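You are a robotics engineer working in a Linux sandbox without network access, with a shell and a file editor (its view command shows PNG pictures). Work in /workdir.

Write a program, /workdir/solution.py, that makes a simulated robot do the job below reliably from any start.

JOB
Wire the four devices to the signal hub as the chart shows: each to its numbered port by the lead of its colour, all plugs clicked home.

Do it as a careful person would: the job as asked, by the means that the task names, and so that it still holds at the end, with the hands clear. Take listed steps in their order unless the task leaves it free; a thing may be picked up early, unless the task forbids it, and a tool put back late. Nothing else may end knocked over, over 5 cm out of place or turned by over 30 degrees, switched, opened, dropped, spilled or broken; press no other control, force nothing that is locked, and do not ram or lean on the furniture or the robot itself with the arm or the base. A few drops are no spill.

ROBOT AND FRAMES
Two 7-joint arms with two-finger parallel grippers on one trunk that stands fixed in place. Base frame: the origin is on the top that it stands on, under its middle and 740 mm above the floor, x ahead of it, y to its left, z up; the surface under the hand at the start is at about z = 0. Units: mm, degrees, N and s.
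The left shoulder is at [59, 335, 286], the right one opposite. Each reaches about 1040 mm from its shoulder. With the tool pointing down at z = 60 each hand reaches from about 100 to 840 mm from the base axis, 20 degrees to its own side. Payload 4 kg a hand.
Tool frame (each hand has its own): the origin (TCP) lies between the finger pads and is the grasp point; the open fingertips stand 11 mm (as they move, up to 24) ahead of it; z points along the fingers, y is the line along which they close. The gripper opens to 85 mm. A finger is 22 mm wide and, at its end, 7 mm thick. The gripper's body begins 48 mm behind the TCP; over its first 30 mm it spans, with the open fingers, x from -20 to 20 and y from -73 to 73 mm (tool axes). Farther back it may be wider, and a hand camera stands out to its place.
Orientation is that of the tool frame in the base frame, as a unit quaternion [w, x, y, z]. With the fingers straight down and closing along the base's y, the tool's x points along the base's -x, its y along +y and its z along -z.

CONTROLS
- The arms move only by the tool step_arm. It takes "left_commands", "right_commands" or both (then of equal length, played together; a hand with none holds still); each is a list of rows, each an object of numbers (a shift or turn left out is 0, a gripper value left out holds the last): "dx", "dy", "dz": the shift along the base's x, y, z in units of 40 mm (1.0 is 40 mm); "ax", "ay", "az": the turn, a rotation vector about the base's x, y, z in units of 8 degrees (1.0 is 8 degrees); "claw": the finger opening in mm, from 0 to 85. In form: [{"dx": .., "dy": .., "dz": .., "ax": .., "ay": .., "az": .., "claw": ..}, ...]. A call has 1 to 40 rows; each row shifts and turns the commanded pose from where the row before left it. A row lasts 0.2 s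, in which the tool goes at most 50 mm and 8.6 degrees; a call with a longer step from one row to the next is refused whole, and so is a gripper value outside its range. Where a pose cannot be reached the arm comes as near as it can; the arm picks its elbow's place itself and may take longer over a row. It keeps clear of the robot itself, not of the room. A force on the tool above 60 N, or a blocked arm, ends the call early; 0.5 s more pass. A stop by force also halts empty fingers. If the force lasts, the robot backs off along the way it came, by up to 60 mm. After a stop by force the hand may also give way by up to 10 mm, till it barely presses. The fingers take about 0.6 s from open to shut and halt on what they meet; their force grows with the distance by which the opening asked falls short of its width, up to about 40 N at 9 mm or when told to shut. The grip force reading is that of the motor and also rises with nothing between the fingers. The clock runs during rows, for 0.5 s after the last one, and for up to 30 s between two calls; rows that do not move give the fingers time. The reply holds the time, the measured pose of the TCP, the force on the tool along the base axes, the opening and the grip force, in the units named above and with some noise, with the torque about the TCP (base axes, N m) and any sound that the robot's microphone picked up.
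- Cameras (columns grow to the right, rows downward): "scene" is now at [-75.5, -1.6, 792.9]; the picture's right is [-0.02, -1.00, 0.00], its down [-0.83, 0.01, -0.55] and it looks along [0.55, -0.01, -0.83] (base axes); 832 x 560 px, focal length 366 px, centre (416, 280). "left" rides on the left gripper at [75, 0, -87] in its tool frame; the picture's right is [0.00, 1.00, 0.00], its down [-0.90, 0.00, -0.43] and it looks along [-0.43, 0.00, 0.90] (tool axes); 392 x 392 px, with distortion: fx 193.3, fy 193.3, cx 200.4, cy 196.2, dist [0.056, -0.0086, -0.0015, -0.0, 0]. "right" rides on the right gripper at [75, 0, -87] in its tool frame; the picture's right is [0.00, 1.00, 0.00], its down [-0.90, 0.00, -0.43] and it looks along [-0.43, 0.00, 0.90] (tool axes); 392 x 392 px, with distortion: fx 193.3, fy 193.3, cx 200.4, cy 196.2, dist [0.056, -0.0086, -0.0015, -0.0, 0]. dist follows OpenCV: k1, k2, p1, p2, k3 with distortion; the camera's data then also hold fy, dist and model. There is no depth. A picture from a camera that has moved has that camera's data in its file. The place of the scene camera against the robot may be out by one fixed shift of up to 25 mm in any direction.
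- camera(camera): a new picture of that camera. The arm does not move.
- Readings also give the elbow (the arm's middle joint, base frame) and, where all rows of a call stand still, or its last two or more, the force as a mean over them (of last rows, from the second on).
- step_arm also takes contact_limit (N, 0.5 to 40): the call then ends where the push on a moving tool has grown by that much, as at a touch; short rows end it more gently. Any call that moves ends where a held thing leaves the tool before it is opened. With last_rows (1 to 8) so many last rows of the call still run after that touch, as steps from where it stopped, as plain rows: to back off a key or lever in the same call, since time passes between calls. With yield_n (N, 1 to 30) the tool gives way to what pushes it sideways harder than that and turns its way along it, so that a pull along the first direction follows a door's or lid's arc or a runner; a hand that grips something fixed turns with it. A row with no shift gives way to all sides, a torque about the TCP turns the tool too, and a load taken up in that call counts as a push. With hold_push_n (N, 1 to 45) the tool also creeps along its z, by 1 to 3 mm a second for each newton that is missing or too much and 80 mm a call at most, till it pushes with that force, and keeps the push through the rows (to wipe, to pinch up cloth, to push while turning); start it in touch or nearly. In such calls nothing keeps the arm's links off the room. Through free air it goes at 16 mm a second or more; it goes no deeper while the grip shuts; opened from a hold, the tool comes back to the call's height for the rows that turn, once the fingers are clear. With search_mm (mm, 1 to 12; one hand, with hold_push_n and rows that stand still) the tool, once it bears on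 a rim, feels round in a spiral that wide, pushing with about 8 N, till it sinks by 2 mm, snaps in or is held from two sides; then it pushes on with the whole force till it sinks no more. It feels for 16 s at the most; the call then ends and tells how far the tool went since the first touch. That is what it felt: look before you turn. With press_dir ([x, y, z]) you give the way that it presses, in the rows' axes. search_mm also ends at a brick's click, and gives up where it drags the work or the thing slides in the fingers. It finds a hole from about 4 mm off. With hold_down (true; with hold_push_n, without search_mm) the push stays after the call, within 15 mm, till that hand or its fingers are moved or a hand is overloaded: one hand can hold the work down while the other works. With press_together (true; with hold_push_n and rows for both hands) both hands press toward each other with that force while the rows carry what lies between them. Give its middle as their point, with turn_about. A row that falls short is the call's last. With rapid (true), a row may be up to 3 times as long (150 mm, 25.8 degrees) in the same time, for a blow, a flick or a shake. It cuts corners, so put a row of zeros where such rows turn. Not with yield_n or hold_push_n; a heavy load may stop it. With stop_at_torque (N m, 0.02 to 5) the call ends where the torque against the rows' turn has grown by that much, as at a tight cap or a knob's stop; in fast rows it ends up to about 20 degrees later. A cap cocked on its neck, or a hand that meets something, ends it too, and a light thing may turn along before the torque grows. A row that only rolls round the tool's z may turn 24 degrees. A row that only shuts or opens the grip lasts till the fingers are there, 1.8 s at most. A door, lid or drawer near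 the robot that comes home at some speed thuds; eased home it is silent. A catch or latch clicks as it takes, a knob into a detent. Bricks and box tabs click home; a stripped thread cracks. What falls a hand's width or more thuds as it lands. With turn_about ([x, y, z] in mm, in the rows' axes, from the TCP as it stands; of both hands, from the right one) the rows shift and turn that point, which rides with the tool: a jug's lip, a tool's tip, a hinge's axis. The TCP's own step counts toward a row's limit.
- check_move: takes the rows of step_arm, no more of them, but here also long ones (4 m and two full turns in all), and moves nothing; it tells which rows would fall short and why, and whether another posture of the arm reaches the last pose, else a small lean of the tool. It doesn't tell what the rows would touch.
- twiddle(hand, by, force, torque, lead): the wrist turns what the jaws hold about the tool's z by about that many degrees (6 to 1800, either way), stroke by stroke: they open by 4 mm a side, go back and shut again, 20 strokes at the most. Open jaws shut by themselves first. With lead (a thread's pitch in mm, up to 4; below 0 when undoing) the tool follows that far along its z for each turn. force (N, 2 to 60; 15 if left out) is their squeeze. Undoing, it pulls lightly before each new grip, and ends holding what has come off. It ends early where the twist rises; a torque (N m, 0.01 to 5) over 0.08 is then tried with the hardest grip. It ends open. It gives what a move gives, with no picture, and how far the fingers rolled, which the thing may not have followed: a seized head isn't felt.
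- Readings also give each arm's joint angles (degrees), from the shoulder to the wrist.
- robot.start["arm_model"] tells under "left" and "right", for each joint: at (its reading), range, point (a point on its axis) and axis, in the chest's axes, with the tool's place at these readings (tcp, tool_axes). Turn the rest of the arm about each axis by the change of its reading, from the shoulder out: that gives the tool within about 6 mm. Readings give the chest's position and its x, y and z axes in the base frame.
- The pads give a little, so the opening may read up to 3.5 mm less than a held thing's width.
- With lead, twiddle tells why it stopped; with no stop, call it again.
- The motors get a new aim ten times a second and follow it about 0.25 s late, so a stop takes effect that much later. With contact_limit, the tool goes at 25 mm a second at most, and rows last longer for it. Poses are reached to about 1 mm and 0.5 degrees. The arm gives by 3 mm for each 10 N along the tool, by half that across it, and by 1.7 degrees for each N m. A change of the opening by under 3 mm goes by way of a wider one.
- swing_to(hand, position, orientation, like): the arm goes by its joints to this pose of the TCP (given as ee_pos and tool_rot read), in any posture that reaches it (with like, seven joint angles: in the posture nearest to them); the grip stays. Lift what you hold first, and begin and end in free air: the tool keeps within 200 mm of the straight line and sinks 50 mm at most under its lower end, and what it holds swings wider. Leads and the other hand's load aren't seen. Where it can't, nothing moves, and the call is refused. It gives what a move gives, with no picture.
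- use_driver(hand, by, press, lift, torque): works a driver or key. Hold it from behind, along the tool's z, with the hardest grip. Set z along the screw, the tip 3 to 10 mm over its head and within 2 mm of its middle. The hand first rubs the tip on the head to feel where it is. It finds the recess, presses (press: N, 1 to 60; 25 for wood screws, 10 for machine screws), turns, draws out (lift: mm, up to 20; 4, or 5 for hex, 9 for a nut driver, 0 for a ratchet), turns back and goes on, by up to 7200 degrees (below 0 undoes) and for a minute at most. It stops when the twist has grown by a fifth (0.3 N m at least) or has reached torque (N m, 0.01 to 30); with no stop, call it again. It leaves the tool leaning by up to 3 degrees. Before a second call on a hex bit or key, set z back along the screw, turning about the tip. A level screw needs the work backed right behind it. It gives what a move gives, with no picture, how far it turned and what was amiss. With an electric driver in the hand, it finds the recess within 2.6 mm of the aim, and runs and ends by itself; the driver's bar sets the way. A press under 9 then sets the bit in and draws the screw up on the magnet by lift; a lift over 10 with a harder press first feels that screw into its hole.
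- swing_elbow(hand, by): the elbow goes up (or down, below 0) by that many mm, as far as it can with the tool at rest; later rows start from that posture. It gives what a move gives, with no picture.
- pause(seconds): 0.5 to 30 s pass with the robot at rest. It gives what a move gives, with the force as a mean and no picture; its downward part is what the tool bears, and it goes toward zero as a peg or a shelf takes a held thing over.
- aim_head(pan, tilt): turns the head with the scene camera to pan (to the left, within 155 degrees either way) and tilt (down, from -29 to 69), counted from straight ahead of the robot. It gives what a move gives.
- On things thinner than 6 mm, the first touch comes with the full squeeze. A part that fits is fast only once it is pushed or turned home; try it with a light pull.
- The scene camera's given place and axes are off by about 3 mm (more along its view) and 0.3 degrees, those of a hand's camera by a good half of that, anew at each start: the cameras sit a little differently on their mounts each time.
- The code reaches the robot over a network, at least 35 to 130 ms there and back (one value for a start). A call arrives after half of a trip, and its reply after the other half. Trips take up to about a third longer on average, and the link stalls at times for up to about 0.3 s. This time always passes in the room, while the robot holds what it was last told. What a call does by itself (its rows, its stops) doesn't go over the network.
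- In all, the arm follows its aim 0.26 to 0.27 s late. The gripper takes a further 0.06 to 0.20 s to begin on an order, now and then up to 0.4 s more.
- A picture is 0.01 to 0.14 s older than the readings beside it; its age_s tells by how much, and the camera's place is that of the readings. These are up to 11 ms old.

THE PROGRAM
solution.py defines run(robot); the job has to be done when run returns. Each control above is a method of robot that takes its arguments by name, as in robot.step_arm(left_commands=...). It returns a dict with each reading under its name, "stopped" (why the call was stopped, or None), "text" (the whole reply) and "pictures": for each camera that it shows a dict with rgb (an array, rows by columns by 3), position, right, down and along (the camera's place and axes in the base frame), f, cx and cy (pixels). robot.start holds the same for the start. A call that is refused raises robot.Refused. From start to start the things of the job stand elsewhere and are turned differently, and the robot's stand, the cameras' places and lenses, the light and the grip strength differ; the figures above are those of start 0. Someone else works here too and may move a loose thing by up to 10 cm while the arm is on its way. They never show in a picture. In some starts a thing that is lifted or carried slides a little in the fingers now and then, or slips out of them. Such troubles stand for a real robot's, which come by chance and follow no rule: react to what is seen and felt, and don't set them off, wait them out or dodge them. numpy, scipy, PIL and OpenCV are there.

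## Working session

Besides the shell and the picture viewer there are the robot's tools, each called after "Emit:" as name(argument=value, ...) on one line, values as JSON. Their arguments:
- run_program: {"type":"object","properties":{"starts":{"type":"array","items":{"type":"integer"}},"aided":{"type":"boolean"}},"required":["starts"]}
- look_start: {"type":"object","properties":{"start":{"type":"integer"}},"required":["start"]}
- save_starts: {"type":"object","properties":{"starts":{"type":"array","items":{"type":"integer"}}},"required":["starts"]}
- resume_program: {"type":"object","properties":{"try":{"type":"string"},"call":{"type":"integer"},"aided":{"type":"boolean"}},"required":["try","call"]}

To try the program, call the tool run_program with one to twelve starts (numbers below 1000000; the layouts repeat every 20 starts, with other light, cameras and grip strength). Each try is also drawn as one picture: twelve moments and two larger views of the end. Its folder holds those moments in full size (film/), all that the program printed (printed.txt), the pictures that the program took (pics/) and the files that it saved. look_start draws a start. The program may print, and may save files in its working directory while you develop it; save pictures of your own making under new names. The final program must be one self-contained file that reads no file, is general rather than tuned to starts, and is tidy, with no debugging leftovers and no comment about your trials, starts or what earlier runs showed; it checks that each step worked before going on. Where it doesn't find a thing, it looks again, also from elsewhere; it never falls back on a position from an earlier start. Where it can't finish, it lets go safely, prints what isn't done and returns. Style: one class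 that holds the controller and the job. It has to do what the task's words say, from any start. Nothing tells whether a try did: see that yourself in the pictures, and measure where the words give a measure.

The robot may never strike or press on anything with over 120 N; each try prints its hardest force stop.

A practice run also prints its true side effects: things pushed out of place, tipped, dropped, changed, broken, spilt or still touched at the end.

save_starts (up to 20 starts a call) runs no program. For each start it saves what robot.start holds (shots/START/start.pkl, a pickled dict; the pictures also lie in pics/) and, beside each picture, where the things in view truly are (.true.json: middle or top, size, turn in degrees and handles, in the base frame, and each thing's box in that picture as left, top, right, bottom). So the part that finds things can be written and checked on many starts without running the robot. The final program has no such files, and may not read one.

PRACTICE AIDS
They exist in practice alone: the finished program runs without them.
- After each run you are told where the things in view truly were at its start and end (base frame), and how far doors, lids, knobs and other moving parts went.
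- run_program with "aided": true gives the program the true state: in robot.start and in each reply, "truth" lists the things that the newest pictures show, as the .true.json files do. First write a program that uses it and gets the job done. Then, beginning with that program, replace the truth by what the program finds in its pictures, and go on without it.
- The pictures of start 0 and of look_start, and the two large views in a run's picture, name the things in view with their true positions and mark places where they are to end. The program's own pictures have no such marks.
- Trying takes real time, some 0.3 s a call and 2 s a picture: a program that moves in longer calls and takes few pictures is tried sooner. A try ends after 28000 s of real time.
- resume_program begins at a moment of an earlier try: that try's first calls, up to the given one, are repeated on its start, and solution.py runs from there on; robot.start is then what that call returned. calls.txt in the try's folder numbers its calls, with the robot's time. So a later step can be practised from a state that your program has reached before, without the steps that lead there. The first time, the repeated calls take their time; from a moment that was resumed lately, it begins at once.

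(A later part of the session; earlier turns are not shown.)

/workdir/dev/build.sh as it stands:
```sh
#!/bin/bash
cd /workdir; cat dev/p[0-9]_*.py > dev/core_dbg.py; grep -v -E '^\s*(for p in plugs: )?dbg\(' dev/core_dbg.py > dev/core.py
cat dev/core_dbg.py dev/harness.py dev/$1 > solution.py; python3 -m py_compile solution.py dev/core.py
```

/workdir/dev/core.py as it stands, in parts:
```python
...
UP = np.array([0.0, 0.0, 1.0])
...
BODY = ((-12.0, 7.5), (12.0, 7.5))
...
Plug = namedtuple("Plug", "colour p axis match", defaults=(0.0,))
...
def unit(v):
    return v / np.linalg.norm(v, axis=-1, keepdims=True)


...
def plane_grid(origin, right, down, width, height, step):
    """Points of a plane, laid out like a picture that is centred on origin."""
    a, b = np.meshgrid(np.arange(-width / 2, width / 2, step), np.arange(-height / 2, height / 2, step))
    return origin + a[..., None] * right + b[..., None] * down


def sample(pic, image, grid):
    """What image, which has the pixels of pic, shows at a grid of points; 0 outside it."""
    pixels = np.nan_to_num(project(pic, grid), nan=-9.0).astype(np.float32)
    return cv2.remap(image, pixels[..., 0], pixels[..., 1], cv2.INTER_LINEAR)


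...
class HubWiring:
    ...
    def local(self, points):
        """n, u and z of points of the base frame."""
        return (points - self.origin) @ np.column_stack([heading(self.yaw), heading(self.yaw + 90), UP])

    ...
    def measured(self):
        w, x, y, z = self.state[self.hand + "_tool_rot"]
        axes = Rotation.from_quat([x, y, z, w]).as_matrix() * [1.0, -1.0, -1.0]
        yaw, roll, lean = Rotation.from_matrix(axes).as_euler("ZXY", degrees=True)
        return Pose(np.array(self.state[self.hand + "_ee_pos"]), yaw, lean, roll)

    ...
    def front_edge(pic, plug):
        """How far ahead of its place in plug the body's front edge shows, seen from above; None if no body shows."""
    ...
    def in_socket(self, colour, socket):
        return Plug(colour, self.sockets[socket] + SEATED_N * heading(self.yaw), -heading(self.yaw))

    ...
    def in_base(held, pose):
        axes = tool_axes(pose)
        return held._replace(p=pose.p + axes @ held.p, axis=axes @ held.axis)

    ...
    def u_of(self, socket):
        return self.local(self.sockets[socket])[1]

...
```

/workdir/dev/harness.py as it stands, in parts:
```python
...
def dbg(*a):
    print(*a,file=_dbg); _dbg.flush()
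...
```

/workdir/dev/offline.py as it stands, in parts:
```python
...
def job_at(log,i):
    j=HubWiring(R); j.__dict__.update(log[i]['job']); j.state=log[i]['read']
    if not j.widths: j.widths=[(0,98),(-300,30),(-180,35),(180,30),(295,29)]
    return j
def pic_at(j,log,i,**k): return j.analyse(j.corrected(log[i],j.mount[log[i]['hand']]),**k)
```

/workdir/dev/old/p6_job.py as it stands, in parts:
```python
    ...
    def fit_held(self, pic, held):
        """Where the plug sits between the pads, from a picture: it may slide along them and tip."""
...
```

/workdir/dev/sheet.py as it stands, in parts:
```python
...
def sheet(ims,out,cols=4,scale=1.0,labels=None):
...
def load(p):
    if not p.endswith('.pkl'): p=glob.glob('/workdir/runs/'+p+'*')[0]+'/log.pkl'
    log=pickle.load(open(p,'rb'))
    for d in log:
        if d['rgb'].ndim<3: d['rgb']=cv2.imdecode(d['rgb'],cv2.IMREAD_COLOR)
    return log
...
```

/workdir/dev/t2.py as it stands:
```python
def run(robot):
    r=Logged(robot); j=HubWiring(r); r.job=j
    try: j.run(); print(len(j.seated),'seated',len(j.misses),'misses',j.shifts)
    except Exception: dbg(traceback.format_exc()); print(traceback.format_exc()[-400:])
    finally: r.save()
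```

```bash
cd /workdir/dev && cat p6_job.py
```

```text
    # ------------------------------------------------------------------ handling a plug

    def holding(self):
        return 13.5 < self.gap() < 18.5

    def nudge(self, shift, limit):
        """Shift the hand till it meets a force of limit. True if it did meet that."""
        now = self.measured()
        self.move(now._replace(p=now.p + shift), stride=4, contact_limit=limit)
        return bool(self.state["stopped"])

    def withdraw(self):
        """Let go and draw the hand back along its fingers, gently at first, in case a cable hangs on it."""
        if self.gap() < 24:
            self.grip(28)
        if self.measured().p[2] < 110:
            self.move(self.backed_off(self.measured(), 30), contact_limit=10)
            self.move(self.backed_off(self.measured(), 30), self.raised(self.backed_off(self.measured(), 40), 170))

    def approach(self, hand, pose, opening):
        """Bring the open hand to 70 mm short of a grasp."""
        near = self.backed_off(pose, 70)
        return self.go(hand, self.raised(near, 170), near, claw=opening + 14)

    def grasp(self, pick):
        """Go down around a plug and shut the fingers. Returns the plug in the tool's frame, or None."""
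        above = self.backed_off(pick.pose, 28)
        self.move(self.backed_off(pick.pose, 55), above, claw=pick.opening)
        self.settle(above)
        self.move(pick.pose, contact_limit=8)
        dbg('arrival', round(self.off(pick.pose), 1))
        if self.off(pick.pose) > 4:
            return None
        self.grip(0)
        return self.gripped(pick.plug, self.measured()) if self.holding() else None

    def look_again(self, pick, others, pics):
        """The pick, planned anew from a close picture; None if the plug is no longer there."""
        pic = self.analyse(self.picture())
        plug = self.fit_level([pic], self.fit_level([pic], pick.plug))
        dbg('refit', round(plug.match, 2), np.round(plug.p - pick.plug.p, 1), vs_truth(plug, self.robot.truth))
        if plug.match < 0.55 or np.linalg.norm(plug.p - pick.plug.p) > 12:
            return None
        return self.plan_pick(plug, pick.goal, pick.socket, others, pics + [pic], [self.hand])

    def tip_depth(self, held, goal):
        """How deep the held plug's tip is in the socket that goal sits in."""
        return (self.in_base(held, self.measured()).p - goal.p) @ goal.axis + TIP - SEATED_N

    def push_home(self, goal):
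        """Push the held plug, whose tip is in its socket, till it clicks. True if it then stands a light tug."""
        for force in (20, 32):
            if "snap" not in self.sounds and self.holding():
                self.nudge(40 * goal.axis, force)
        before = self.measured().p
        fast = self.nudge(-12 * goal.axis, 5)
        dbg('tug', fast, round(np.linalg.norm(self.measured().p - before), 1), self.sounds.split())
        return fast and self.holding() and np.linalg.norm(self.measured().p - before) < 3

    def plug_in(self, held, goal):
        """Put the held plug into its socket from just in front of it. True if it clicked and holds."""
        for _ in range(2):
            slid = self.front_edge(self.analyse(self.picture(), close_up=True), self.in_base(held, self.measured()))
            dbg('held', np.round(held.p, 1), round(pitch_of(held.axis), 1), 'edge', slid, 'truth', held_truth(self, held))
            if slid is None:
                return False
            self.settle(self.holding_at(held, goal, 18))
            self.sounds = self.sounds.replace("snap", "")
            self.nudge(26 * goal.axis, 6)
            dbg('touch depth', round(self.tip_depth(held, goal), 1))
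            if self.holding() and self.tip_depth(held, goal) < 5:
                self.send([{}] * 5, hold_push_n=20, search_mm=6, press_dir=goal.axis.tolist())
                dbg('search', round(self.tip_depth(held, goal), 1), self.state['text'].split(chr(10))[-3:])
            if not self.holding():
                return False
            if ("snap" in self.sounds or self.tip_depth(held, goal) > 5) and self.push_home(goal):
                dbg('end depth', round(self.tip_depth(held, goal), 1))
                return True
            self.nudge(-(12 + self.tip_depth(held, goal)) * goal.axis, 8)
            if not (self.holding() and self.move(self.holding_at(held, goal, 24), contact_limit=8)):
                return False
        return False

    def lay_down(self, held, spot):
        """Lower the held plug onto the table at spot."""
        over = self.holding_at(held, spot, 0, 25)
        if self.move(self.raised(over, self.measured().p[2]), over):
            self.move(self.holding_at(held, spot, 0, 1), contact_limit=4)

    def handle(self, pick, others, pics):
        """Carry out a pick. True if the plug got where it was to go."""
        pick = self.approach(pick.hand, pick.pose, pick.opening) and self.look_again(pick, others, pics)
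        dbg('replan', pick and (round(pick.cost, 1), pick.pose.lean, pick.pose.roll, pick.opening))
        held = pick and self.grasp(pick)
        if not held:
            return False
        drawn, *way = self.carry_way(pick.pose, held, pick.goal, pick.socket)
        if not self.move(drawn, contact_limit=8):
            if self.holding():
                self.move(pick.pose, contact_limit=4)
            return False
        arrived = self.move(*way)
        if not self.holding():
            return False
        if pick.socket is None:
            self.shifts[held.colour] += 1
            self.lay_down(held, pick.goal)
            return arrived
        if arrived and self.plug_in(held, pick.goal):
            self.seated[pick.socket] = held.colour
            return True
        if self.holding():
            self.lay_down(held, self.free_spot(held.colour, self.local(self.measured().p)[1], others, pics))
        return False

    def press_in(self, plug, socket, pics):
        """Take hold of a plug that stands out of its socket and push it home."""
        goal = self.in_socket(plug.colour, socket)
        pick = self.plan_pick(plug, goal, socket, [], pics)
        dbg('PRESS', plug.colour, socket, pick and pick[:4])
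        if pick and self.approach(pick.hand, pick.pose, pick.opening):
            self.sounds = ""
            if self.grasp(pick) and self.push_home(goal):
                self.seated[socket] = plug.colour
            self.withdraw()

    def drag_lead(self, colour, plugs, pics):
        """Draw a lead, whose plug can't be taken or seen, by its cable away from the row."""
        found = self.cable_grasp(colour, plugs, pics)
        dbg('DRAG', colour, found and (found[0], np.round(self.local(found[1].p)), found[1][1:]))
        if found is None or not self.approach(*found, 24):
            return
        pose = found[1]
        self.move(self.backed_off(pose, 25), claw=24)
        self.move(self.backed_off(pose, -1), stride=4, contact_limit=3)
        self.grip(0)
        if 0.8 < self.gap() < 6:
            n, u, _ = self.local(pose.p)
            aside = 40 * (-1) ** self.shifts[colour] * -np.sign(u)
            shift = np.clip(210 - n, -40, 80) * heading(self.yaw) + aside * heading(self.yaw + 90)
            if not self.nudge(30 * UP, 5):
                self.nudge(shift, 5)
            self.nudge((pose.p[2] + 4 - self.measured().p[2]) * UP, 4)
        self.shifts[colour] += 1
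        self.misses = [miss for miss in self.misses if miss.colour != colour]
        self.withdraw()

    # ------------------------------------------------------------------ the job

    def open_colours(self):
        return [colour for colour, ends in self.wiring.items() if not all(end in self.seated for end in ends)]

    def next_step(self):
        """Look over the table, from elsewhere too if need be, and move one plug. False if none could be taken."""
        gathered = []
        for attempt in range(3):
            pics = self.look_over_table(attempt)
            gathered += pics
            plugs = self.loose_plugs(gathered)
            for p in plugs: dbg('  plug', p.colour, np.round(self.local(p.p)), round(wrap(bearing(p.axis) - self.yaw)), round(pitch_of(p.axis)), round(p.match, 2), vs_truth(p, self.robot.truths))
            pick = self.next_pick(plugs, gathered)
            if pick:
                dbg('PICK', pick.plug.colour, np.round(self.local(pick.plug.p)), 'to', pick.socket, np.round(self.local(pick.goal.p)), round(pick.cost, 1), pick.hand, pick.pose.lean, pick.pose.roll, pick.opening)
                if not self.handle(pick, [plug for plug in plugs if plug is not pick.plug], gathered):
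                    dbg('MISS')
                    self.misses.append(pick.plug)
                self.withdraw()
                return None
        return plugs, gathered

    def wire(self):
        """Work till the pictures show every plug home in its socket."""
        checks = 0
        for _ in range(45):
            stuck = self.next_step() if self.open_colours() else None
            if self.open_colours() and not stuck and "pop" not in self.sounds:
                continue
            self.sounds = ""
            before = dict(self.seated)
            proud = self.check_sockets(checks)
            checks += 1
            if not self.open_colours():
                return
            if checks > 8:
                break
            for plug, socket in proud:
                self.press_in(plug, socket, [])
            if stuck and not proud and self.seated == before:
                self.drag_lead(min(self.open_colours(), key=self.shifts.get), *stuck)
        raise Unfinished("the plugs could not all be put in")

    def clear_hands(self):
        """Put down whatever the hand holds, and park it."""
        if self.hand and self.origin is not None:
            if 0.8 < self.gap() < 20:
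                self.nudge(max(70 - self.local(self.measured().p)[0], 0) * heading(self.yaw), 5)
                self.nudge(-self.measured().p[2] * UP, 4)
            self.withdraw()
        self.park()

    def run(self):
        try:
            for self.hand in HANDS:
                self.park()
            self.spot_row()
            self.find_hub()
            self.read_chart(self.survey())
            dbg(self.local(np.array(self.sockets)).T, self.widths, self.wiring)
            self.wire()
            print("All four devices are wired as the chart shows.")
        except (Unfinished, self.robot.Refused) as trouble:
            print(f"Not done: {trouble}. Leads not yet wired: {', '.join(self.open_colours() or HUES)}.")
        self.clear_hands()
```

```bash
cd /workdir/dev && cat p2_survey.py p3_chart.py offline.py sheet.py; ls /workdir /workdir/* | head -120
```

```text
    # ------------------------------------------------------------------ pictures

    def corrected(self, pic, mount):
        """A hand camera's picture with its place and axes put right by mount (shift and turn)."""
        given = pic.get("given", pic)
        axes = np.column_stack([given["right"], given["down"], given["along"]])
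        right, down, along = (axes @ Rotation.from_rotvec(mount[3:], degrees=True).as_matrix()).T
        return dict(given, given=given, position=given["position"] + axes @ mount[:3],
                    right=right, down=down, along=along)

    def picture(self):
        pic = self.call("camera", camera=self.hand)["pictures"][self.hand]
        return self.corrected(dict(pic, hand=self.hand), self.mount[self.hand])

    @staticmethod
    def view_pose(target, yaw, lean, distance, ahead=8.0):
        """The pose from which the camera sees target, so many degrees clear of the picture's middle."""
        slope = np.radians(90 - lean - CAMERA_TILT + ahead)
        camera = target + distance * (np.cos(slope) * heading(yaw) + np.sin(slope) * UP)
        pose = Pose(camera, yaw, lean)
        return pose._replace(p=camera - tool_axes(pose) @ CAMERA_IN_TOOL)

    def look_from(self, poses, hands=HANDS):
        """A picture from the first of the poses that a hand gets to, or None. The hand in use goes first."""
        for hand in sorted(hands, key=lambda name: name != self.hand):
            for pose in poses:
                if self.room(hand, [pose]) > 5 and self.go(hand, pose, claw=85):
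                    return self.picture()
        return None

    # ------------------------------------------------------------------ the row of fixtures

    def spot_row(self):
        """Set the bench frame roughly, from the yellow scanner and the red cart in the head's view."""
        for pan, tilt in ((0, 55), (20, 60), (-20, 60), (0, 45)):
            self.call("aim_head", pan=pan, tilt=tilt)
            pic = self.call("camera", camera="scene")["pictures"]["scene"]
            grid = plane_grid(np.array([450.0, 0, 50]), heading(90), heading(0), 1300, 850, 2.0)
            hsv = cv2.cvtColor(sample(pic, pic["rgb"], grid).astype(np.float32) / 255, cv2.COLOR_RGB2HSV)
            blobs = []
            for hue, saturation in ((38, 0.55), (355, 0.42)):
                mask = (abs(wrap(hsv[..., 0] - hue)) < 15) & (hsv[..., 1] > saturation) & (hsv[..., 2] > 0.12)
                mask = cv2.morphologyEx(mask.astype(np.uint8), cv2.MORPH_OPEN, disc(2))
                labels, count = ndimage.label(cv2.morphologyEx(mask, cv2.MORPH_CLOSE, disc(3)))
                parts = [grid[labels == k] for k in range(1, count + 1)]
                blobs.append([(len(part), part.mean(0)) for part in parts if len(part) > 300])
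            pairs = [(a * b, p, q) for (a, p), (b, q) in itertools.product(*blobs)
                     if 400 < np.linalg.norm(p - q) < 540]
            if pairs:
                _, scanner, cart = max(pairs, key=lambda pair: pair[0])
                self.yaw = bearing(cart - scanner) - 90
                self.origin = (scanner + 0.37 * (cart - scanner)) * [1, 1, 0] + 45 * heading(self.yaw)
                return
        raise Unfinished("the devices were not found")

    def rings(self, pic, centre, width, height):
        """Socket rings in a patch of the fixtures' front: (roundness, pixel), the roundest first."""
        step = 0.5
        grid = plane_grid(centre, heading(self.yaw + 90), -UP, width + 32, height + 32, step)
        patch = np.sqrt(sample(pic, pic["rgb"].astype(np.float32), grid))
        radius = np.hypot(*np.mgrid[-32:33, -32:33]) * step
        rims = [np.maximum(0, 1 - abs(radius - r)).astype(np.float32) for r in range(3, 16)]
        means = np.array([cv2.filter2D(patch, -1, rim / rim.sum()) for rim in rims])
        round_part = (np.diff(means, axis=0) ** 2).sum((0, 3))
        edges = sum((np.gradient(patch, step, axis=a) ** 2).sum(2) for a in (0, 1))
        score = round_part / (cv2.filter2D(edges, -1, sum(rim / rim.sum() for rim in rims)) + 2.0)
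        inside = cv2.erode(sample(pic, np.ones(pic["rgb"].shape[:2], np.uint8), grid), disc(28),
                           borderValue=0)
        found = []
        for row, column in np.argwhere((score == cv2.dilate(score, disc(30))) & (inside > 0) & (score > 0.1)):
            near = np.s_[row - 3:row + 4, column - 3:column + 4]
            weight = np.maximum(round_part[near] - 0.8 * round_part[row, column], 0)
            point = (grid[near] * weight[..., None]).sum((0, 1)) / weight.sum()
            found.append((float(score[row, column]), project(pic, point)))
        return sorted(found, key=lambda ring: -ring[0])

    def fit_hub(self, pic):
        """Set the bench frame by four rings in a row at the ports' pitch. True if they were there."""
        pixels = [pixel for _, pixel in self.rings(pic, self.bench(0, 0, SOCKET_Z), 330, 130)[:8]]
        points = sorted((at_height(pic, pixel, SOCKET_Z) for pixel in pixels), key=lambda p: self.local(p)[1])
        for four in map(np.array, itertools.combinations(points, 4)):
            along = unit(four[3] - four[0])
            ideal = four.mean(0) + np.outer(np.arange(4) - 1.5, along) * PORT_PITCH
            if abs(four - ideal).max() < 3.5 and abs(wrap(bearing(along) - 90 - self.yaw)) < 15:
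                self.origin, self.yaw = four.mean(0) * [1, 1, 0], bearing(along) - 90
                return True
        return False

    def find_hub(self):
        for u, turn, distance in ((0, 0, 270), (-40, 20, 250), (40, -20, 250), (0, 0, 330)):
            pic = self.look_from([self.view_pose(self.bench(0, u, SOCKET_Z), self.yaw + turn, lean, distance)
                                  for lean in (25, 15)])
            if pic is not None and self.fit_hub(pic):
                return
        raise Unfinished("the hub's ports were not found")

    def ring_pixel(self, pic, socket, slack=10.0):
        """The pixel of the ring that is expected at socket, or None if the picture doesn't show it well."""
        pixel = project(pic, socket)
        facing = unit(pic["position"] - socket) @ heading(self.yaw)
        if not (facing > 0.38 and 15 < pixel[0] < 377 and 15 < pixel[1] < 216):
            return None
        found = self.rings(pic, socket, 2 * slack, 2 * slack)
        return found[0][1] if found and found[0][0] > 0.4 else None

    def adjust(self, pics):
        """Fit the sockets' places and the hand cameras' mounts to the rings in the pictures."""
        sightings = [(pic, k, self.ring_pixel(self.corrected(pic, self.mount[pic["hand"]]), socket))
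                     for pic in pics for k, socket in enumerate(self.sockets)]
        sightings = [sighting for sighting in sightings if sighting[2] is not None]
        spread = np.array([2.0, 2.0, 4.0, 0.25, 0.25, 0.25])

        def misfit(values):
            mounts, sockets = dict(zip(HANDS, values[:12].reshape(2, 6))), values[12:].reshape(-1, 3)
            fixed = {id(pic): self.corrected(pic, mounts[pic["hand"]]) for pic in pics}
            errors = [(project(fixed[id(pic)], sockets[k]) - pixel) / 0.25 for pic, k, pixel in sightings]
            return np.concatenate(errors + [mount / spread for mount in mounts.values()]
                                  + [(sockets[:, 2] - SOCKET_Z) / 1.0])

        first = np.concatenate([*(self.mount[hand] for hand in HANDS), *self.sockets])
        fit = least_squares(misfit, first, loss="soft_l1", f_scale=1.5, max_nfev=30)
        self.mount = dict(zip(HANDS, fit.x[:12].reshape(2, 6)))
        self.sockets = list(fit.x[12:].reshape(-1, 3))

    def new_sockets(self, pic):
        """Add the sockets of devices that a picture shows squarely."""
        middle = self.local(pic["position"])[1]
        for roundness, pixel in self.rings(pic, self.bench(0, middle, SOCKET_Z), 330, 16):
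            point = at_height(pic, pixel, SOCKET_Z)
            if (roundness > 0.45 and pixel[1] < 216 and abs(self.local(point)[0]) < 12
                    and all(np.linalg.norm(point - known) > 30 for known in self.sockets)):
                self.sockets.append(point)

    def half_width(self, pic, u, least, most):
        """Half the width of the fixture whose front has its middle at u."""
        grid = plane_grid(self.bench(0, u, 36), heading(self.yaw + 90), -UP, 2 * most + 1, 40, 1.0)
        patch = np.sqrt(sample(pic, pic["rgb"].astype(np.float32), grid))
        edges = np.sqrt(np.linalg.norm(np.gradient(patch, axis=1), axis=2)).mean(0)
        return least + int(np.argmax((edges[most:] * edges[most::-1])[least:]))

    def survey(self):
        """Find the sockets and calibrate both hand cameras on them; return the pictures taken."""
        self.sockets = [self.bench(0, (k - 1.5) * PORT_PITCH, SOCKET_Z) for k in range(4)]
        pics = []
        for hand in sorted(HANDS, key=lambda name: name != self.hand):
            side = np.sign(SHOULDERS[hand][1])
            for u, turn, lean, distance, ahead in ((0, 0, 30, 210, 2), (70, 30, 38, 220, 8),
                                                   (150, -28, 22, 210, 2), (235, 0, 28, 190, 1)):
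                poses = [self.view_pose(self.bench(0, side * u, SOCKET_Z), self.yaw + side * turn,
                                        lean + more, distance, ahead) for more in (0, -5, -10, 6)]
                pic = self.look_from(poses, [hand])
                if pic is None and u > 200:
                    pic = self.look_from(poses)
                if pic is not None:
                    pics.append(pic)
                    if turn == 0:
                        self.new_sockets(pic)
        for u in (200, -200, 300, -300, 380, -380):
            if len(self.sockets) < 8:
                pic = self.look_from([self.view_pose(self.bench(0, u, SOCKET_Z), self.yaw, lean, 220, 2)
                                      for lean in (25, 18, 12)])
                if pic is not None:
                    pics.append(pic)
                    self.new_sockets(pic)
        if len(self.sockets) != 8:
            raise Unfinished(f"{len(self.sockets)} sockets were found instead of 8")
        self.adjust(pics)
        points = np.array(self.sockets)
        along = np.linalg.svd((points - points.mean(0))[:, :2])[2][0]
        self.origin = points[:4].mean(0) * [1, 1, 0]
        self.yaw += (bearing(along) - self.yaw) % 180 - 90
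        pics = [self.corrected(pic, self.mount[pic["hand"]]) for pic in pics]
        self.widths = [(0.0, self.half_width(self.squarest(pics, self.bench(0, 0, SOCKET_Z)), 0, 85, 115))]
        for socket in self.sockets[4:]:
            u = self.local(socket)[1]
            self.widths.append((u, self.half_width(self.squarest(pics, socket), u, 22, 42)))
        return pics

    def squarest(self, pics, point):
        """The picture that shows the fixtures' front at point in the most detail."""
        def detail(pic):
            pixel, offset = project(pic, point), pic["position"] - point
            seen = 40 < pixel[0] < 352 and 30 < pixel[1] < 212
            return seen * (offset @ heading(self.yaw)) / (offset @ offset)
        return max(pics, key=detail)

    # ------------------------------------------------------------------ reading the chart

    def lettering(self, pics, socket, z, width):
        """The print on a fixture's front, z above a socket: bright on black, cut to its size."""
        pic = self.squarest(pics, socket)
        grid = plane_grid(socket + z * UP, heading(self.yaw + 90), -UP, width, 19, 0.4)
        grey = sample(pic, pic["rgb"].astype(np.float32), grid).mean(2)
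        ink = grey - np.median(np.vstack([grey[:4], grey[-4:]]))
        ink *= np.sign(ink.mean())
        rows, columns = np.nonzero(ink > 0.45 * np.percentile(ink, 99))
        (top, bottom), (left, right) = np.percentile([rows, columns], [0.5, 99.5], axis=1).T.astype(int)
        return ink[max(top - 3, 0):bottom + 4, max(left - 5, 0):right + 6]

    @staticmethod
    def likeness(patch, lettering):
        """How well some part of a patch, a third as high as it, matches the lettering."""
        best = 0.0
        for share, stretch in itertools.product(np.geomspace(0.3, 0.8, 14), (0.86, 0.93, 1.0, 1.07, 1.15)):
            scale = share * len(patch) / len(lettering)
            template = cv2.resize(lettering, None, fx=scale * stretch, fy=scale, interpolation=cv2.INTER_AREA)
            if template.shape[1] <= patch.shape[1]:
                best = max(best, float(cv2.matchTemplate(patch, template, cv2.TM_CCOEFF_NORMED).max()))
        return best

    def pair_up(self, patches, letterings):
        """For each patch the number of the lettering that it shows, or None if that isn't plain."""
        scores = np.array([[self.likeness(patch, lettering) for lettering in letterings] for patch in patches])
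        dbg(np.round(scores * 100))
        orders = sorted(itertools.permutations(range(4)), key=lambda order: -scores[range(4), order].sum())
        best, next_best = scores[range(4), orders[0]], scores[range(4), orders[1]]
        return orders[0] if best.min() > 0.45 and best.sum() - next_best.sum() > 0.12 else None

    def chart_lines(self, pic):
        """The chart seen squarely, and for each colour the left and right end of its line; None if one lacks."""
        slope = np.cos(np.radians(30)) * UP - np.sin(np.radians(30)) * heading(self.yaw)
        grid = plane_grid(self.bench(-200, 20, 120), heading(self.yaw + 90), -slope, 640, 300, 1.0)
        rgb = sample(pic, pic["rgb"].astype(np.float32), grid) + 1.0
        paper = np.percentile(rgb[60:240, 200:440].reshape(-1, 3), 70, axis=0).astype(np.float32)
        hue, saturation, value = cv2.split(cv2.cvtColor(rgb / paper, cv2.COLOR_RGB2HSV))
        ends = {}
        for colour, own in HUES.items():
            mask = (abs(wrap(hue - own)) < 25) & (saturation > 0.3) & (value > 0.25)
            labels, count = ndimage.label(cv2.morphologyEx(mask.astype(np.uint8), cv2.MORPH_CLOSE, disc(4)))
            parts = [np.argwhere(labels == k)[:, ::-1] for k in range(1, count + 1)]
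            lines = [part for part in parts if 150 < np.ptp(part[:, 0]) < 300 and len(part) < 14 * np.ptp(part[:, 0])]
            if len(lines) != 1:
                return None
            xs = np.array([lines[0][:, 0].min(), lines[0][:, 0].max()])
            ends[colour] = np.column_stack([xs, np.polyval(np.polyfit(*lines[0].T, 1), xs)])
        return rgb.mean(2), ends

    def decipher(self, pic, names, numbers):
        """The wiring that a picture of the chart shows, or None."""
        found = self.chart_lines(pic)
        if found is None:
            return None
        grey, ends = found
        along = np.mean([right - left for left, right in ends.values()], 0)

        def patch(middle, width):
            points = plane_grid(middle, along, along[::-1] * [-1, 1], width, 0.21, 0.004).astype(np.float32)
            return cv2.remap(grey, points[..., 0], points[..., 1], cv2.INTER_LINEAR)
        devices = self.pair_up([-patch(left - 0.29 * along, 0.66) for left, _ in ends.values()], names)
        ports = self.pair_up([patch(right + 0.13 * along, 0.22) for _, right in ends.values()], numbers)
        if devices is None or ports is None:
            return None
        return {colour: (4 + device, port) for colour, device, port in zip(ends, devices, ports)}

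    def read_chart(self, pics):
        """Follow each line of the chart to a name and a number, and match these with the fixtures' own."""
        numbers = [self.lettering(pics, socket, 25, 26) for socket in self.sockets[:4]]
        names = [self.lettering(pics, socket, -27, 2 * half - 5)
                 for socket, (_, half) in zip(self.sockets[4:], self.widths[1:])]
        for u, distance in ((0, 340), (60, 380), (-60, 380), (20, 310)):
            pic = self.look_from([self.view_pose(self.bench(-200, u, 120), self.yaw + turn, lean, distance, 13)
                                  for turn in (0, 15, -15) for lean in (30, 20)])
            self.wiring = pic and self.decipher(pic, names, numbers) or {}
            if self.wiring:
                return
        raise Unfinished("the chart could not be read")
import sys,time; sys.path.insert(0,'/workdir/dev')
import core_dbg as C
from core_dbg import *
from sheet import *
np.set_printoptions(precision=1,suppress=True,linewidth=200)
C.dbg=print
def vs_truth(pl,T):
    c=[t for t in T or [] if t['name']==pl.colour+' plug']
    if not c: return None
    t=min(c,key=lambda t:np.linalg.norm(pl.p+7.5*pl.axis-t['centre']))
    e=pl.p+7.5*pl.axis-t['centre']; s=np.cross(UP,pl.axis)
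    return np.array([e@pl.axis,e@s,e[2],(bearing(pl.axis)-t.get('yaw',0))%180-90,90-t.get('tilt',0)])
C.vs_truth=vs_truth
class R: start=None
def job_at(log,i):
    j=HubWiring(R); j.__dict__.update(log[i]['job']); j.state=log[i]['read']
    if not j.widths: j.widths=[(0,98),(-300,30),(-180,35),(180,30),(295,29)]
    return j
def pic_at(j,log,i,**k): return j.analyse(j.corrected(log[i],j.mount[log[i]['hand']]),**k)
import sys,pickle,cv2,numpy as np,glob
def sheet(ims,out,cols=4,scale=1.0,labels=None):
    h=max(i.shape[0] for i in ims); w=max(i.shape[1] for i in ims)
    L=[]
    for k,im in enumerate(ims):
        c=np.zeros((h,w,3),np.uint8); c[:im.shape[0],:im.shape[1]]=im
        if scale!=1: c=cv2.resize(c,None,fx=scale,fy=scale,interpolation=cv2.INTER_CUBIC if scale>1 else cv2.INTER_AREA)
        cv2.putText(c,str(k if labels is None else labels[k]),(4,16),0,0.5,(255,0,255),1); L.append(c)
    while len(L)%cols: L.append(np.zeros_like(L[0]))
    cv2.imwrite(out,np.vstack([np.hstack(L[i:i+cols]) for i in range(0,len(L),cols)])[:,:,::-1])
def load(p):
    if not p.endswith('.pkl'): p=glob.glob('/workdir/runs/'+p+'*')[0]+'/log.pkl'
    log=pickle.load(open(p,'rb'))
    for d in log:
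        if d['rgb'].ndim<3: d['rgb']=cv2.imdecode(d['rgb'],cv2.IMREAD_COLOR)
    return log
if __name__=='__main__':
    log=load(sys.argv[1])
    idx=eval(sys.argv[2],{"log":log}); sc=float(sys.argv[3]); cols=int(sys.argv[4])
    sheet([log[i]['rgb'] for i in idx],'/workdir/v/s.png',cols,sc,[f"{i} {log[i].get('tag','')[:30]}" for i in idx])
/workdir/solution.py

/workdir:
__pycache__
dev
pics
runs
shots
solution.py
start0
v

/workdir/__pycache__:
solution.cpython-313.pyc

/workdir/dev:
__pycache__
base.py
build.sh
chartview.py
core.py
core_dbg.py
evalchart.py
evalplug.py
geo.py
harness.py
layouts.py
offline.py
old
p0_head.py
p1_motion.py
p2_survey.py
p3_chart.py
p4_plugs.py
p5_plan.py
p6_job.py
sheet.py
t1.py
t2.py

/workdir/pics:

/workdir/runs:
002_start16
003_start16
004_start16
005_start0
005_start4
006_start16
007_start0
007_start16
007_start9

/workdir/shots:
0
1
10
11
12
13
14
15
16
17
18
19
2
3
4
5
6
7
8
9

/workdir/start0:
pics

/workdir/v:
s.png
sc.png
sc0.png
sc1.png
sc2.png
sc3.png
sc4.png
```

```bash
cd /workdir && cat > /tmp/e1.py <<'E'
import sys; sys.path.insert(0,'/workdir/dev')
from offline import *
for run in ('007_start0','007_start9','007_start16'):
    log=load(run)
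    print(run,[(i,d['tag'][:14]) for i,d in enumerate(log) if 'plug_in' in d['tag'] or 'check' in d['tag'] or 'held' in d['tag']], set(d['tag'] for d in log))
E
python3 /tmp/e1.py; grep -n -m6 -B2 -A2 held runs/007_start0/dbg.txt | cut -c1-220
```

```text
007_start0 [(14, 'fit_held/plug_'), (21, 'fit_held/plug_'), (31, 'fit_held/plug_'), (35, 'fit_held/plug_'), (39, 'fit_held/plug_'), (43, 'fit_held/plug_'), (47, 'fit_held/plug_'), (51, 'fit_held/plug_')] {'', 'find_hub', 'look_over_table', 'spot_row', 'survey', 'pick_up/handle', 'fit_held/plug_in/handle'}
007_start9 [(16, 'fit_held/plug_'), (20, 'fit_held/plug_'), (24, 'fit_held/plug_'), (30, 'fit_held/plug_'), (34, 'fit_held/plug_'), (38, 'fit_held/plug_'), (45, 'fit_held/plug_'), (49, 'fit_held/plug_')] {'', 'find_hub', 'look_over_table', 'spot_row', 'survey', 'pick_up/handle', 'fit_held/plug_in/handle'}
007_start16 [(14, 'fit_held/plug_'), (18, 'fit_held/plug_'), (22, 'fit_held/plug_')] {'', 'find_hub', 'look_over_table', 'spot_row', 'survey', 'pick_up/handle', 'fit_held/plug_in/handle'}
58-  #41 t79 step_ r handle p[73, -122, 57] q[12, 57, -18, 66, 8, 71, -36] F[0.4, 0.3, 0.4] g15.8  
59-  #42 t82 step_ r handle p[51, -299, 64] q[5, 67, -22, 43, 27, 86, 24] F[-0.5, -0.7, 0.6] g15.8  
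60:  [pic 14] #43 fit_held/plug_in/handle 
61:held [-1.6  0.  19.7] 14.1 seen [-3.1 -0.2 21.3] 12.3 0.77 truth [  1.1   0.2   0.1 -11.1   0. ]
62-  #44 t83 step_ r plug_in/handle p[47, -300, 64] q[4, 66, -22, 44, 27, 85, 24] F[-0.3, -0.4, -0.8] g15.8  
63-  #45 t85 step_ r plug_in/handle p[33, -300, 63] q[3, 64, -22, 50, 27, 82, 23] F[1.6, -0.8, -0.9] g15.8  stopped in row 6 (right hand): CONTACT l
--
127-  #81 t143 step_ r handle p[81, 100, 56] q[41, 55, -32, 81, 47, 70, 36] F[-0.3, 0.5, -0.6] g16.0  
128-  #82 t147 step_ r handle p[53, 297, 64] q[55, 62, -25, 58, 14, 82, -30] F[0.1, 0.4, 0.5] g16.0  
129:  [pic 21] #83 fit_held/plug_in/handle 
130:held [ 0.4  0.  20. ] 19.8 seen [-1.7 -0.6 22.6] 17.8 0.72 truth [  0.1   0.3   0.3 -17.7   0. ]
131-  #84 t148 step_ r plug_in/handle p[47, 294, 63] q[55, 61, -25, 60, 13, 80, -31] F[-0.4, 0.6, 0.0] g16.0  
132-  #85 t149 step_ r settle/plug_in/handle p[48, 294, 64] q[55, 61, -25, 60, 13, 80, -31] F[-0.1, -0.8, -1.0] g16.0  
--
223-  #141 t239 step_ r handle p[171, 137, 55] q[48, 63, -30, 59, 47, 77, 50] F[0.0, 0.1, -0.6] g16.2  
224-  #142 t243 step_ r handle p[52, 180, 64] q[44, 58, -24, 68, 15, 78, -22] F[1.2, -0.3, -0.7] g16.2  
225:  [pic 31] #143 fit_held/plug_in/handle 
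226:held [-0.2  0.  21.4] 19.7 seen [-2.3 -0.3 23.5] 17.5 0.84 truth [ 0.5  0.2 -0.1  1.8  0. ]
227-  #144 t244 step_ r plug_in/handle p[46, 180, 65] q[43, 57, -24, 69, 15, 77, -22] F[-0.1, -0.1, -0.8] g16.2  
228-  #145 t246 step_ r plug_in/handle p[33, 180, 64] q[43, 56, -24, 72, 15, 75, -22] F[-1.5, -1.7, 0.6] g16.2  stopped in row 6 (right hand): CONTACT l
```

```bash
cd /workdir && cat > /tmp/e2.py <<'E'
import sys,re; sys.path.insert(0,'/workdir/dev')
from offline import *
ims=[];labs=[]
for run in ('007_start0','007_start9','007_start16'):
    log=load(run)
    txt=open(f'/workdir/runs/{run}/dbg.txt').read()
    for m in re.finditer(r'\[pic (\d+)\][^\n]*fit_held[^\n]*\nheld \[([^\]]*)\] (\S+)[^\n]*truth (\[[^\]]*\]|None)',txt):
        i=int(m[1]); p=np.array(m[2].split(),float); pitch=float(m[3])
        j=job_at(log,i); j.hand=log[i]['hand']
        T=[t for t in log[i]['truth'] if 'plug' in t['name']]
        pose=j.measured()
        t=min(T,key=lambda t:np.linalg.norm(np.array(t['centre'])-pose.p)); col=t['name'].split()[0]
        held=Plug(col,p,np.array([-np.cos(np.radians(pitch)),0,np.sin(np.radians(pitch))]))
        pl=j.in_base(held,pose)
        pic=pic_at(j,log,i,close_up=True)
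        e=j.front_edge(pic,pl)
        print(run,i,col,e,m[4])
        side = unit(np.cross(UP, pl.axis))
        strip = plane_grid(pl.p + 6.8 * np.cross(pl.axis, side), side, -pl.axis, 36, 70, 0.25)
        a=sample(pic,pic['rgb'],strip); b=sample(pic,pic['colours'][col],strip)
        im=np.hstack([a,np.dstack([b*255]*3).astype(np.uint8)])
        im[int((35-12)*4),::4]=(255,0,255); im[int((35+12)*4),::4]=(255,0,255)
        ims.append(im); labs.append(f'{i} {e}')
sheet(ims,'/workdir/v/s.png',5,1.0,labs)
E
python3 /tmp/e2.py
```

```text
007_start0 14 green -17.5 [  1.1   0.2   0.1 -11.1   0. ]
007_start0 21 red -1.0 [  0.1   0.3   0.3 -17.7   0. ]
007_start0 31 blue 0.5 [ 0.5  0.2 -0.1  1.8  0. ]
007_start0 35 yellow 1.5 [ 0.7  0.7 -0.7  1.8  0. ]
007_start0 39 yellow 0.0 [ 0.8 -0.1 -0.2 -1.   0. ]
007_start0 43 green -17.5 [ 0.2 -0.1  0.4 -6.3  0. ]
007_start0 47 blue -0.25 [ 0.6  0.3  0.8 -1.7  0. ]
007_start0 51 red -0.5 [-0.6 -0.1  0.4  1.5  0. ]
007_start9 16 red -4.5 [ 0.6 -0.3  0.8 -0.2  0. ]
007_start9 20 blue -1.5 [  1.   -0.   -0.2 -21.8  -6. ]
007_start9 24 yellow 0.5 [-0.2  0.1 -0.1  3.6  0. ]
007_start9 30 blue -0.25 [ 1.   0.5 -0.2 -2.5  0. ]
007_start9 34 red -1.75 [  1.1   0.2   0.3 -10.7   0. ]
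007_start9 38 green -1.25 [ 0.8 -0.   0.2  4.9  0. ]
007_start9 45 yellow 0.0 [ 0.1 -0.  -0.2  4.1  0. ]
007_start9 49 green -1.5 [ 0.9  0.1  0.3 -2.8  0. ]
007_start16 14 red 0.5 [-0.6 -1.   0.6 -0.7  0. ]
007_start16 18 blue 0.0 [ 0.8  0.4  0.1 11.9 -1. ]
007_start16 22 green -1.0 [  1.2   0.1  -0.8 -15.5  -1. ]
```

View /workdir/v/s.png

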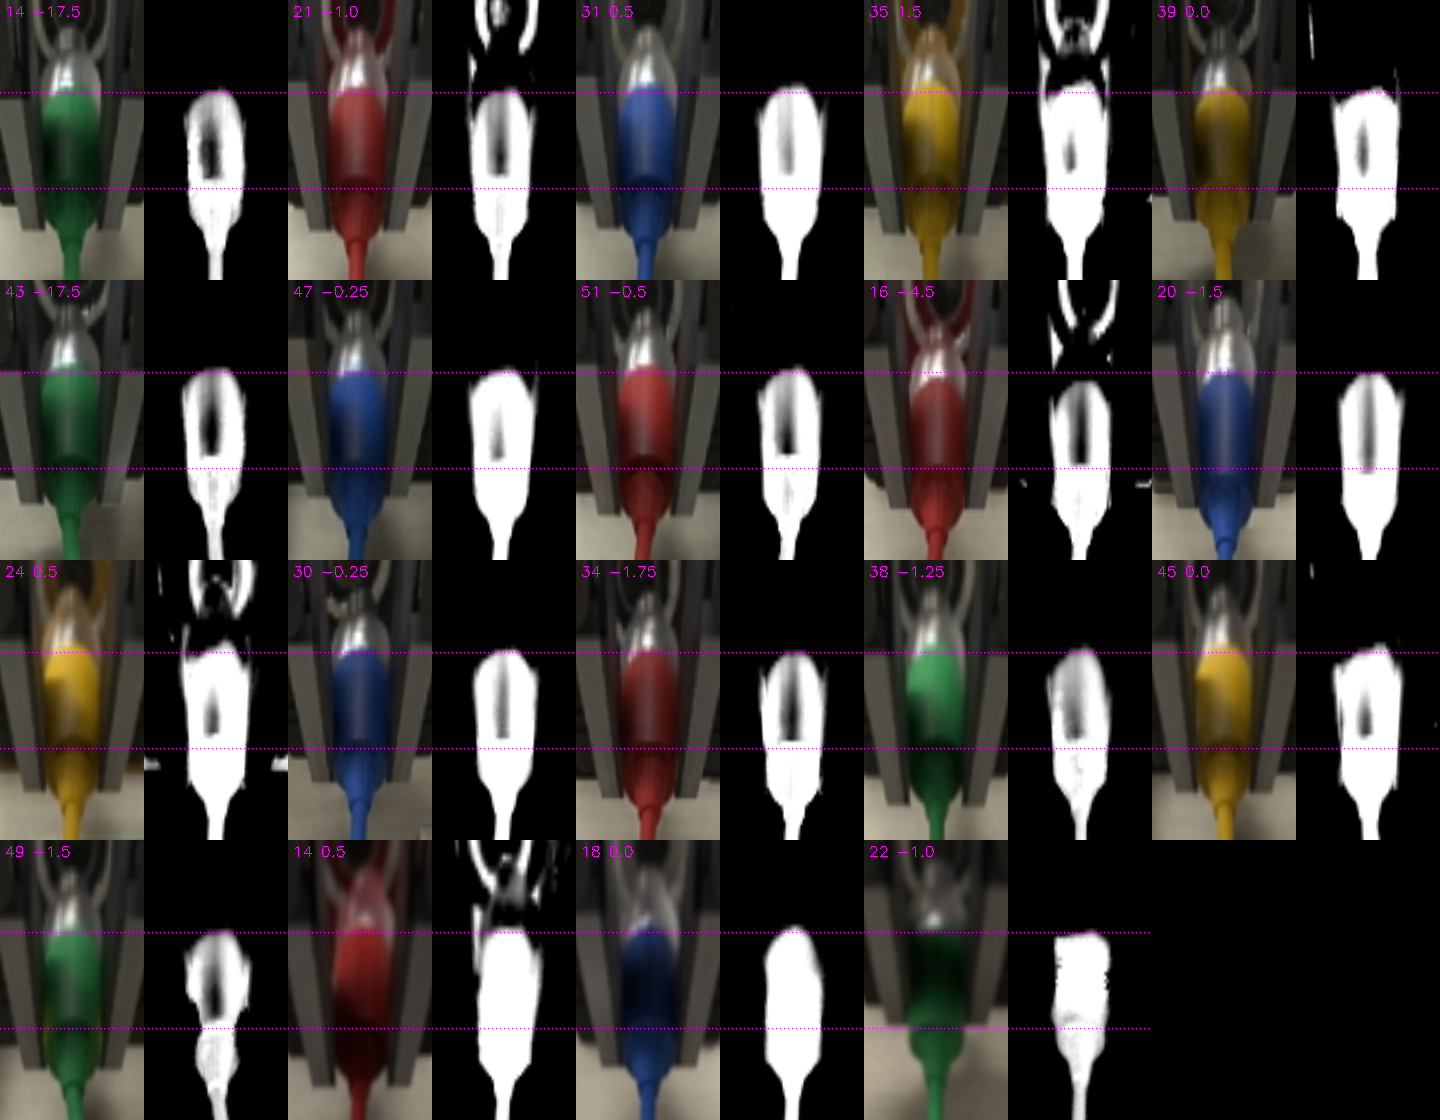

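```bash
cd /workdir && python3 - <<'E'
import re
p='dev/p4_plugs.py'; s=open(p).read()
a=s.index('    @staticmethod\n    def front_edge'); b=s.index('    @staticmethod\n    def guess_plugs')
s=s[:a]+'''    @staticmethod
    def front_edge(pic, plug):
        """How far ahead of its place in plug the picture shows the body's front edge; None if it shows no body."""
        side = unit(np.cross(pic["position"] - plug.p, plug.axis))
        strip = plane_grid(plug.p + 7.2 * np.cross(plug.axis, side), side, -plug.axis, 16, 48, 0.25)

        def profile(image):
            without_gloss = cv2.morphologyEx(sample(pic, image, strip), cv2.MORPH_CLOSE, np.ones((1, 33)))
            return without_gloss[:, 22:43].mean(1) > 0.5
        own = profile(pic["colours"][plug.colour])
        labels, count = ndimage.label(profile(np.max(list(pic["colours"].values()), 0)))
        for k in range(1, count + 1):
            run = np.flatnonzero((labels == k) & own)
            if len(run) > 55:
                return 24 - run[0] / 4 - BODY[1][0]
        return None

'''+s[b:]
open(p,'w').write(s)
E
dev/build.sh t2.py; python3 /tmp/e2.py
cat > /tmp/e3.py <<'E'
import sys,re; sys.path.insert(0,'/workdir/dev')
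from offline import *
ims=[];labs=[]
for run in ('007_start0','007_start9','007_start16'):
    log=load(run)
    idx=[i for i,d in enumerate(log) if d['tag']=='look_over_table'][-8:]
    for i in idx:
        j=job_at(log,i); pic=pic_at(j,log,i,close_up=True)
        out=[]
        for k in range(8):
            col=[c for c,e in j.wiring.items() if k in e][0]
            home=j.in_socket(col,k)
            if abs(j.local(pic['position'])[1]-j.u_of(k))>130: continue
            T=[t for t in log[i]['truth'] if 'plug' in t['name'] and np.linalg.norm(np.array(t['centre'])-home.p)<15]
            e=j.front_edge(pic,home)
            out.append((k,col,round(j.u_of(k)-j.local(pic['position'])[1]),e, round(float(j.local(np.array(T[0]['centre']))[0]),1) if T else None))
        print(run,i,out)
E
python3 /tmp/e3.py
```

```text
007_start0 14 green -0.75 [  1.1   0.2   0.1 -11.1   0. ]
007_start0 21 red -1.0 [  0.1   0.3   0.3 -17.7   0. ]
007_start0 31 blue 0.25 [ 0.5  0.2 -0.1  1.8  0. ]
007_start0 35 yellow 1.25 [ 0.7  0.7 -0.7  1.8  0. ]
007_start0 39 yellow -0.25 [ 0.8 -0.1 -0.2 -1.   0. ]
007_start0 43 green -0.75 [ 0.2 -0.1  0.4 -6.3  0. ]
007_start0 47 blue -0.5 [ 0.6  0.3  0.8 -1.7  0. ]
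007_start0 51 red -0.5 [-0.6 -0.1  0.4  1.5  0. ]
007_start9 16 red -4.25 [ 0.6 -0.3  0.8 -0.2  0. ]
007_start9 20 blue -1.5 [  1.   -0.   -0.2 -21.8  -6. ]
007_start9 24 yellow 0.75 [-0.2  0.1 -0.1  3.6  0. ]
007_start9 30 blue -0.25 [ 1.   0.5 -0.2 -2.5  0. ]
007_start9 34 red -1.75 [  1.1   0.2   0.3 -10.7   0. ]
007_start9 38 green -0.75 [ 0.8 -0.   0.2  4.9  0. ]
007_start9 45 yellow -0.5 [ 0.1 -0.  -0.2  4.1  0. ]
007_start9 49 green -1.75 [ 0.9  0.1  0.3 -2.8  0. ]
007_start16 14 red 0.25 [-0.6 -1.   0.6 -0.7  0. ]
007_start16 18 blue 0.0 [ 0.8  0.4  0.1 11.9 -1. ]
007_start16 22 green -1.25 [  1.2   0.1  -0.8 -15.5  -1. ]
007_start0 36 [(0, 'yellow', 62, None, None), (1, 'blue', 107, None, None), (7, 'yellow', -51, np.float64(-2.0), 18.2)]
007_start0 37 [(2, 'green', -109, None, None), (3, 'red', -64, None, None), (4, 'blue', 48, np.float64(-0.25), 14.0)]
007_start0 40 [(0, 'yellow', 59, np.float64(1.0), 14.7), (1, 'blue', 104, None, None), (7, 'yellow', -53, np.float64(-2.0), 18.2)]
007_start0 41 [(2, 'green', -106, None, None), (3, 'red', -61, None, None), (4, 'blue', 51, np.float64(-0.25), 14.0)]
007_start0 44 [(2, 'green', -110, np.float64(-5.0), 17.6), (3, 'red', -65, None, None), (4, 'blue', 48, np.float64(0.25), 14.0)]
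007_start0 45 [(0, 'yellow', 62, np.float64(0.5), 14.7), (1, 'blue', 107, None, None), (7, 'yellow', -50, np.float64(-3.0), 18.2)]
007_start0 48 [(0, 'yellow', 63, np.float64(1.0), 14.7), (1, 'blue', 108, None, 14.0), (7, 'yellow', -50, np.float64(-2.0), 18.2)]
007_start0 49 [(2, 'green', -110, None, 17.6), (3, 'red', -65, None, None), (4, 'blue', 48, np.float64(0.0), 14.0)]
007_start9 35 [(2, 'green', -108, None, None), (3, 'red', -63, np.float64(-4.0), 18.0), (5, 'blue', 49, np.float64(1.0), 14.0)]
007_start9 36 [(0, 'yellow', 86, None, None), (6, 'yellow', -27, np.float64(0.5), 14.1)]
007_start9 39 [(0, 'yellow', 62, None, None), (1, 'blue', 107, None, 18.0), (6, 'yellow', -51, np.float64(0.5), 14.1)]
007_start9 40 [(2, 'green', -107, None, None), (3, 'red', -63, np.float64(-4.75), 18.0), (5, 'blue', 50, np.float64(0.0), 14.0)]
007_start9 42 [(0, 'yellow', 62, None, None), (1, 'blue', 107, None, 18.0), (6, 'yellow', -50, np.float64(0.25), 14.1)]
007_start9 43 [(2, 'green', -109, None, None), (3, 'red', -64, np.float64(-5.0), 18.0), (5, 'blue', 48, np.float64(0.0), 14.0)]
007_start9 46 [(0, 'yellow', 62, np.float64(-0.75), 14.1), (1, 'blue', 107, None, 18.0), (6, 'yellow', -51, np.float64(0.5), 14.1)]
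007_start9 47 [(2, 'green', -111, None, None), (3, 'red', -66, np.float64(-4.75), 18.0), (5, 'blue', 46, np.float64(0.0), 14.0)]
007_start16 91 [(0, 'yellow', 62, None, None), (1, 'blue', 107, None, None), (6, 'yellow', -51, np.float64(-8.5), None)]
007_start16 92 [(2, 'green', -106, None, None), (3, 'red', -61, None, None), (5, 'blue', 51, np.float64(-3.75), 18.1)]
007_start16 94 [(0, 'yellow', 61, None, None), (1, 'blue', 106, None, None), (6, 'yellow', -52, np.float64(-8.75), None)]
007_start16 95 [(2, 'green', -110, None, None), (3, 'red', -65, None, None), (5, 'blue', 48, np.float64(-3.25), 18.1)]
007_start16 97 [(0, 'yellow', 61, None, None), (1, 'blue', 106, None, None), (6, 'yellow', -52, np.float64(-7.5), None)]
007_start16 98 [(2, 'green', -106, None, None), (3, 'red', -60, None, None), (5, 'blue', 52, np.float64(-3.5), 18.1)]
007_start16 100 [(0, 'yellow', 61, None, None), (1, 'blue', 106, None, None), (6, 'yellow', -52, np.float64(-8.25), None)]
007_start16 101 [(2, 'green', -109, None, None), (3, 'red', -64, None, None), (5, 'blue', 48, np.float64(-3.75), 18.1)]
```

```bash
cd /workdir && python3 dev/sheet.py 007_start0 "[48,49]" 2 2
```

```text
(no output)
```

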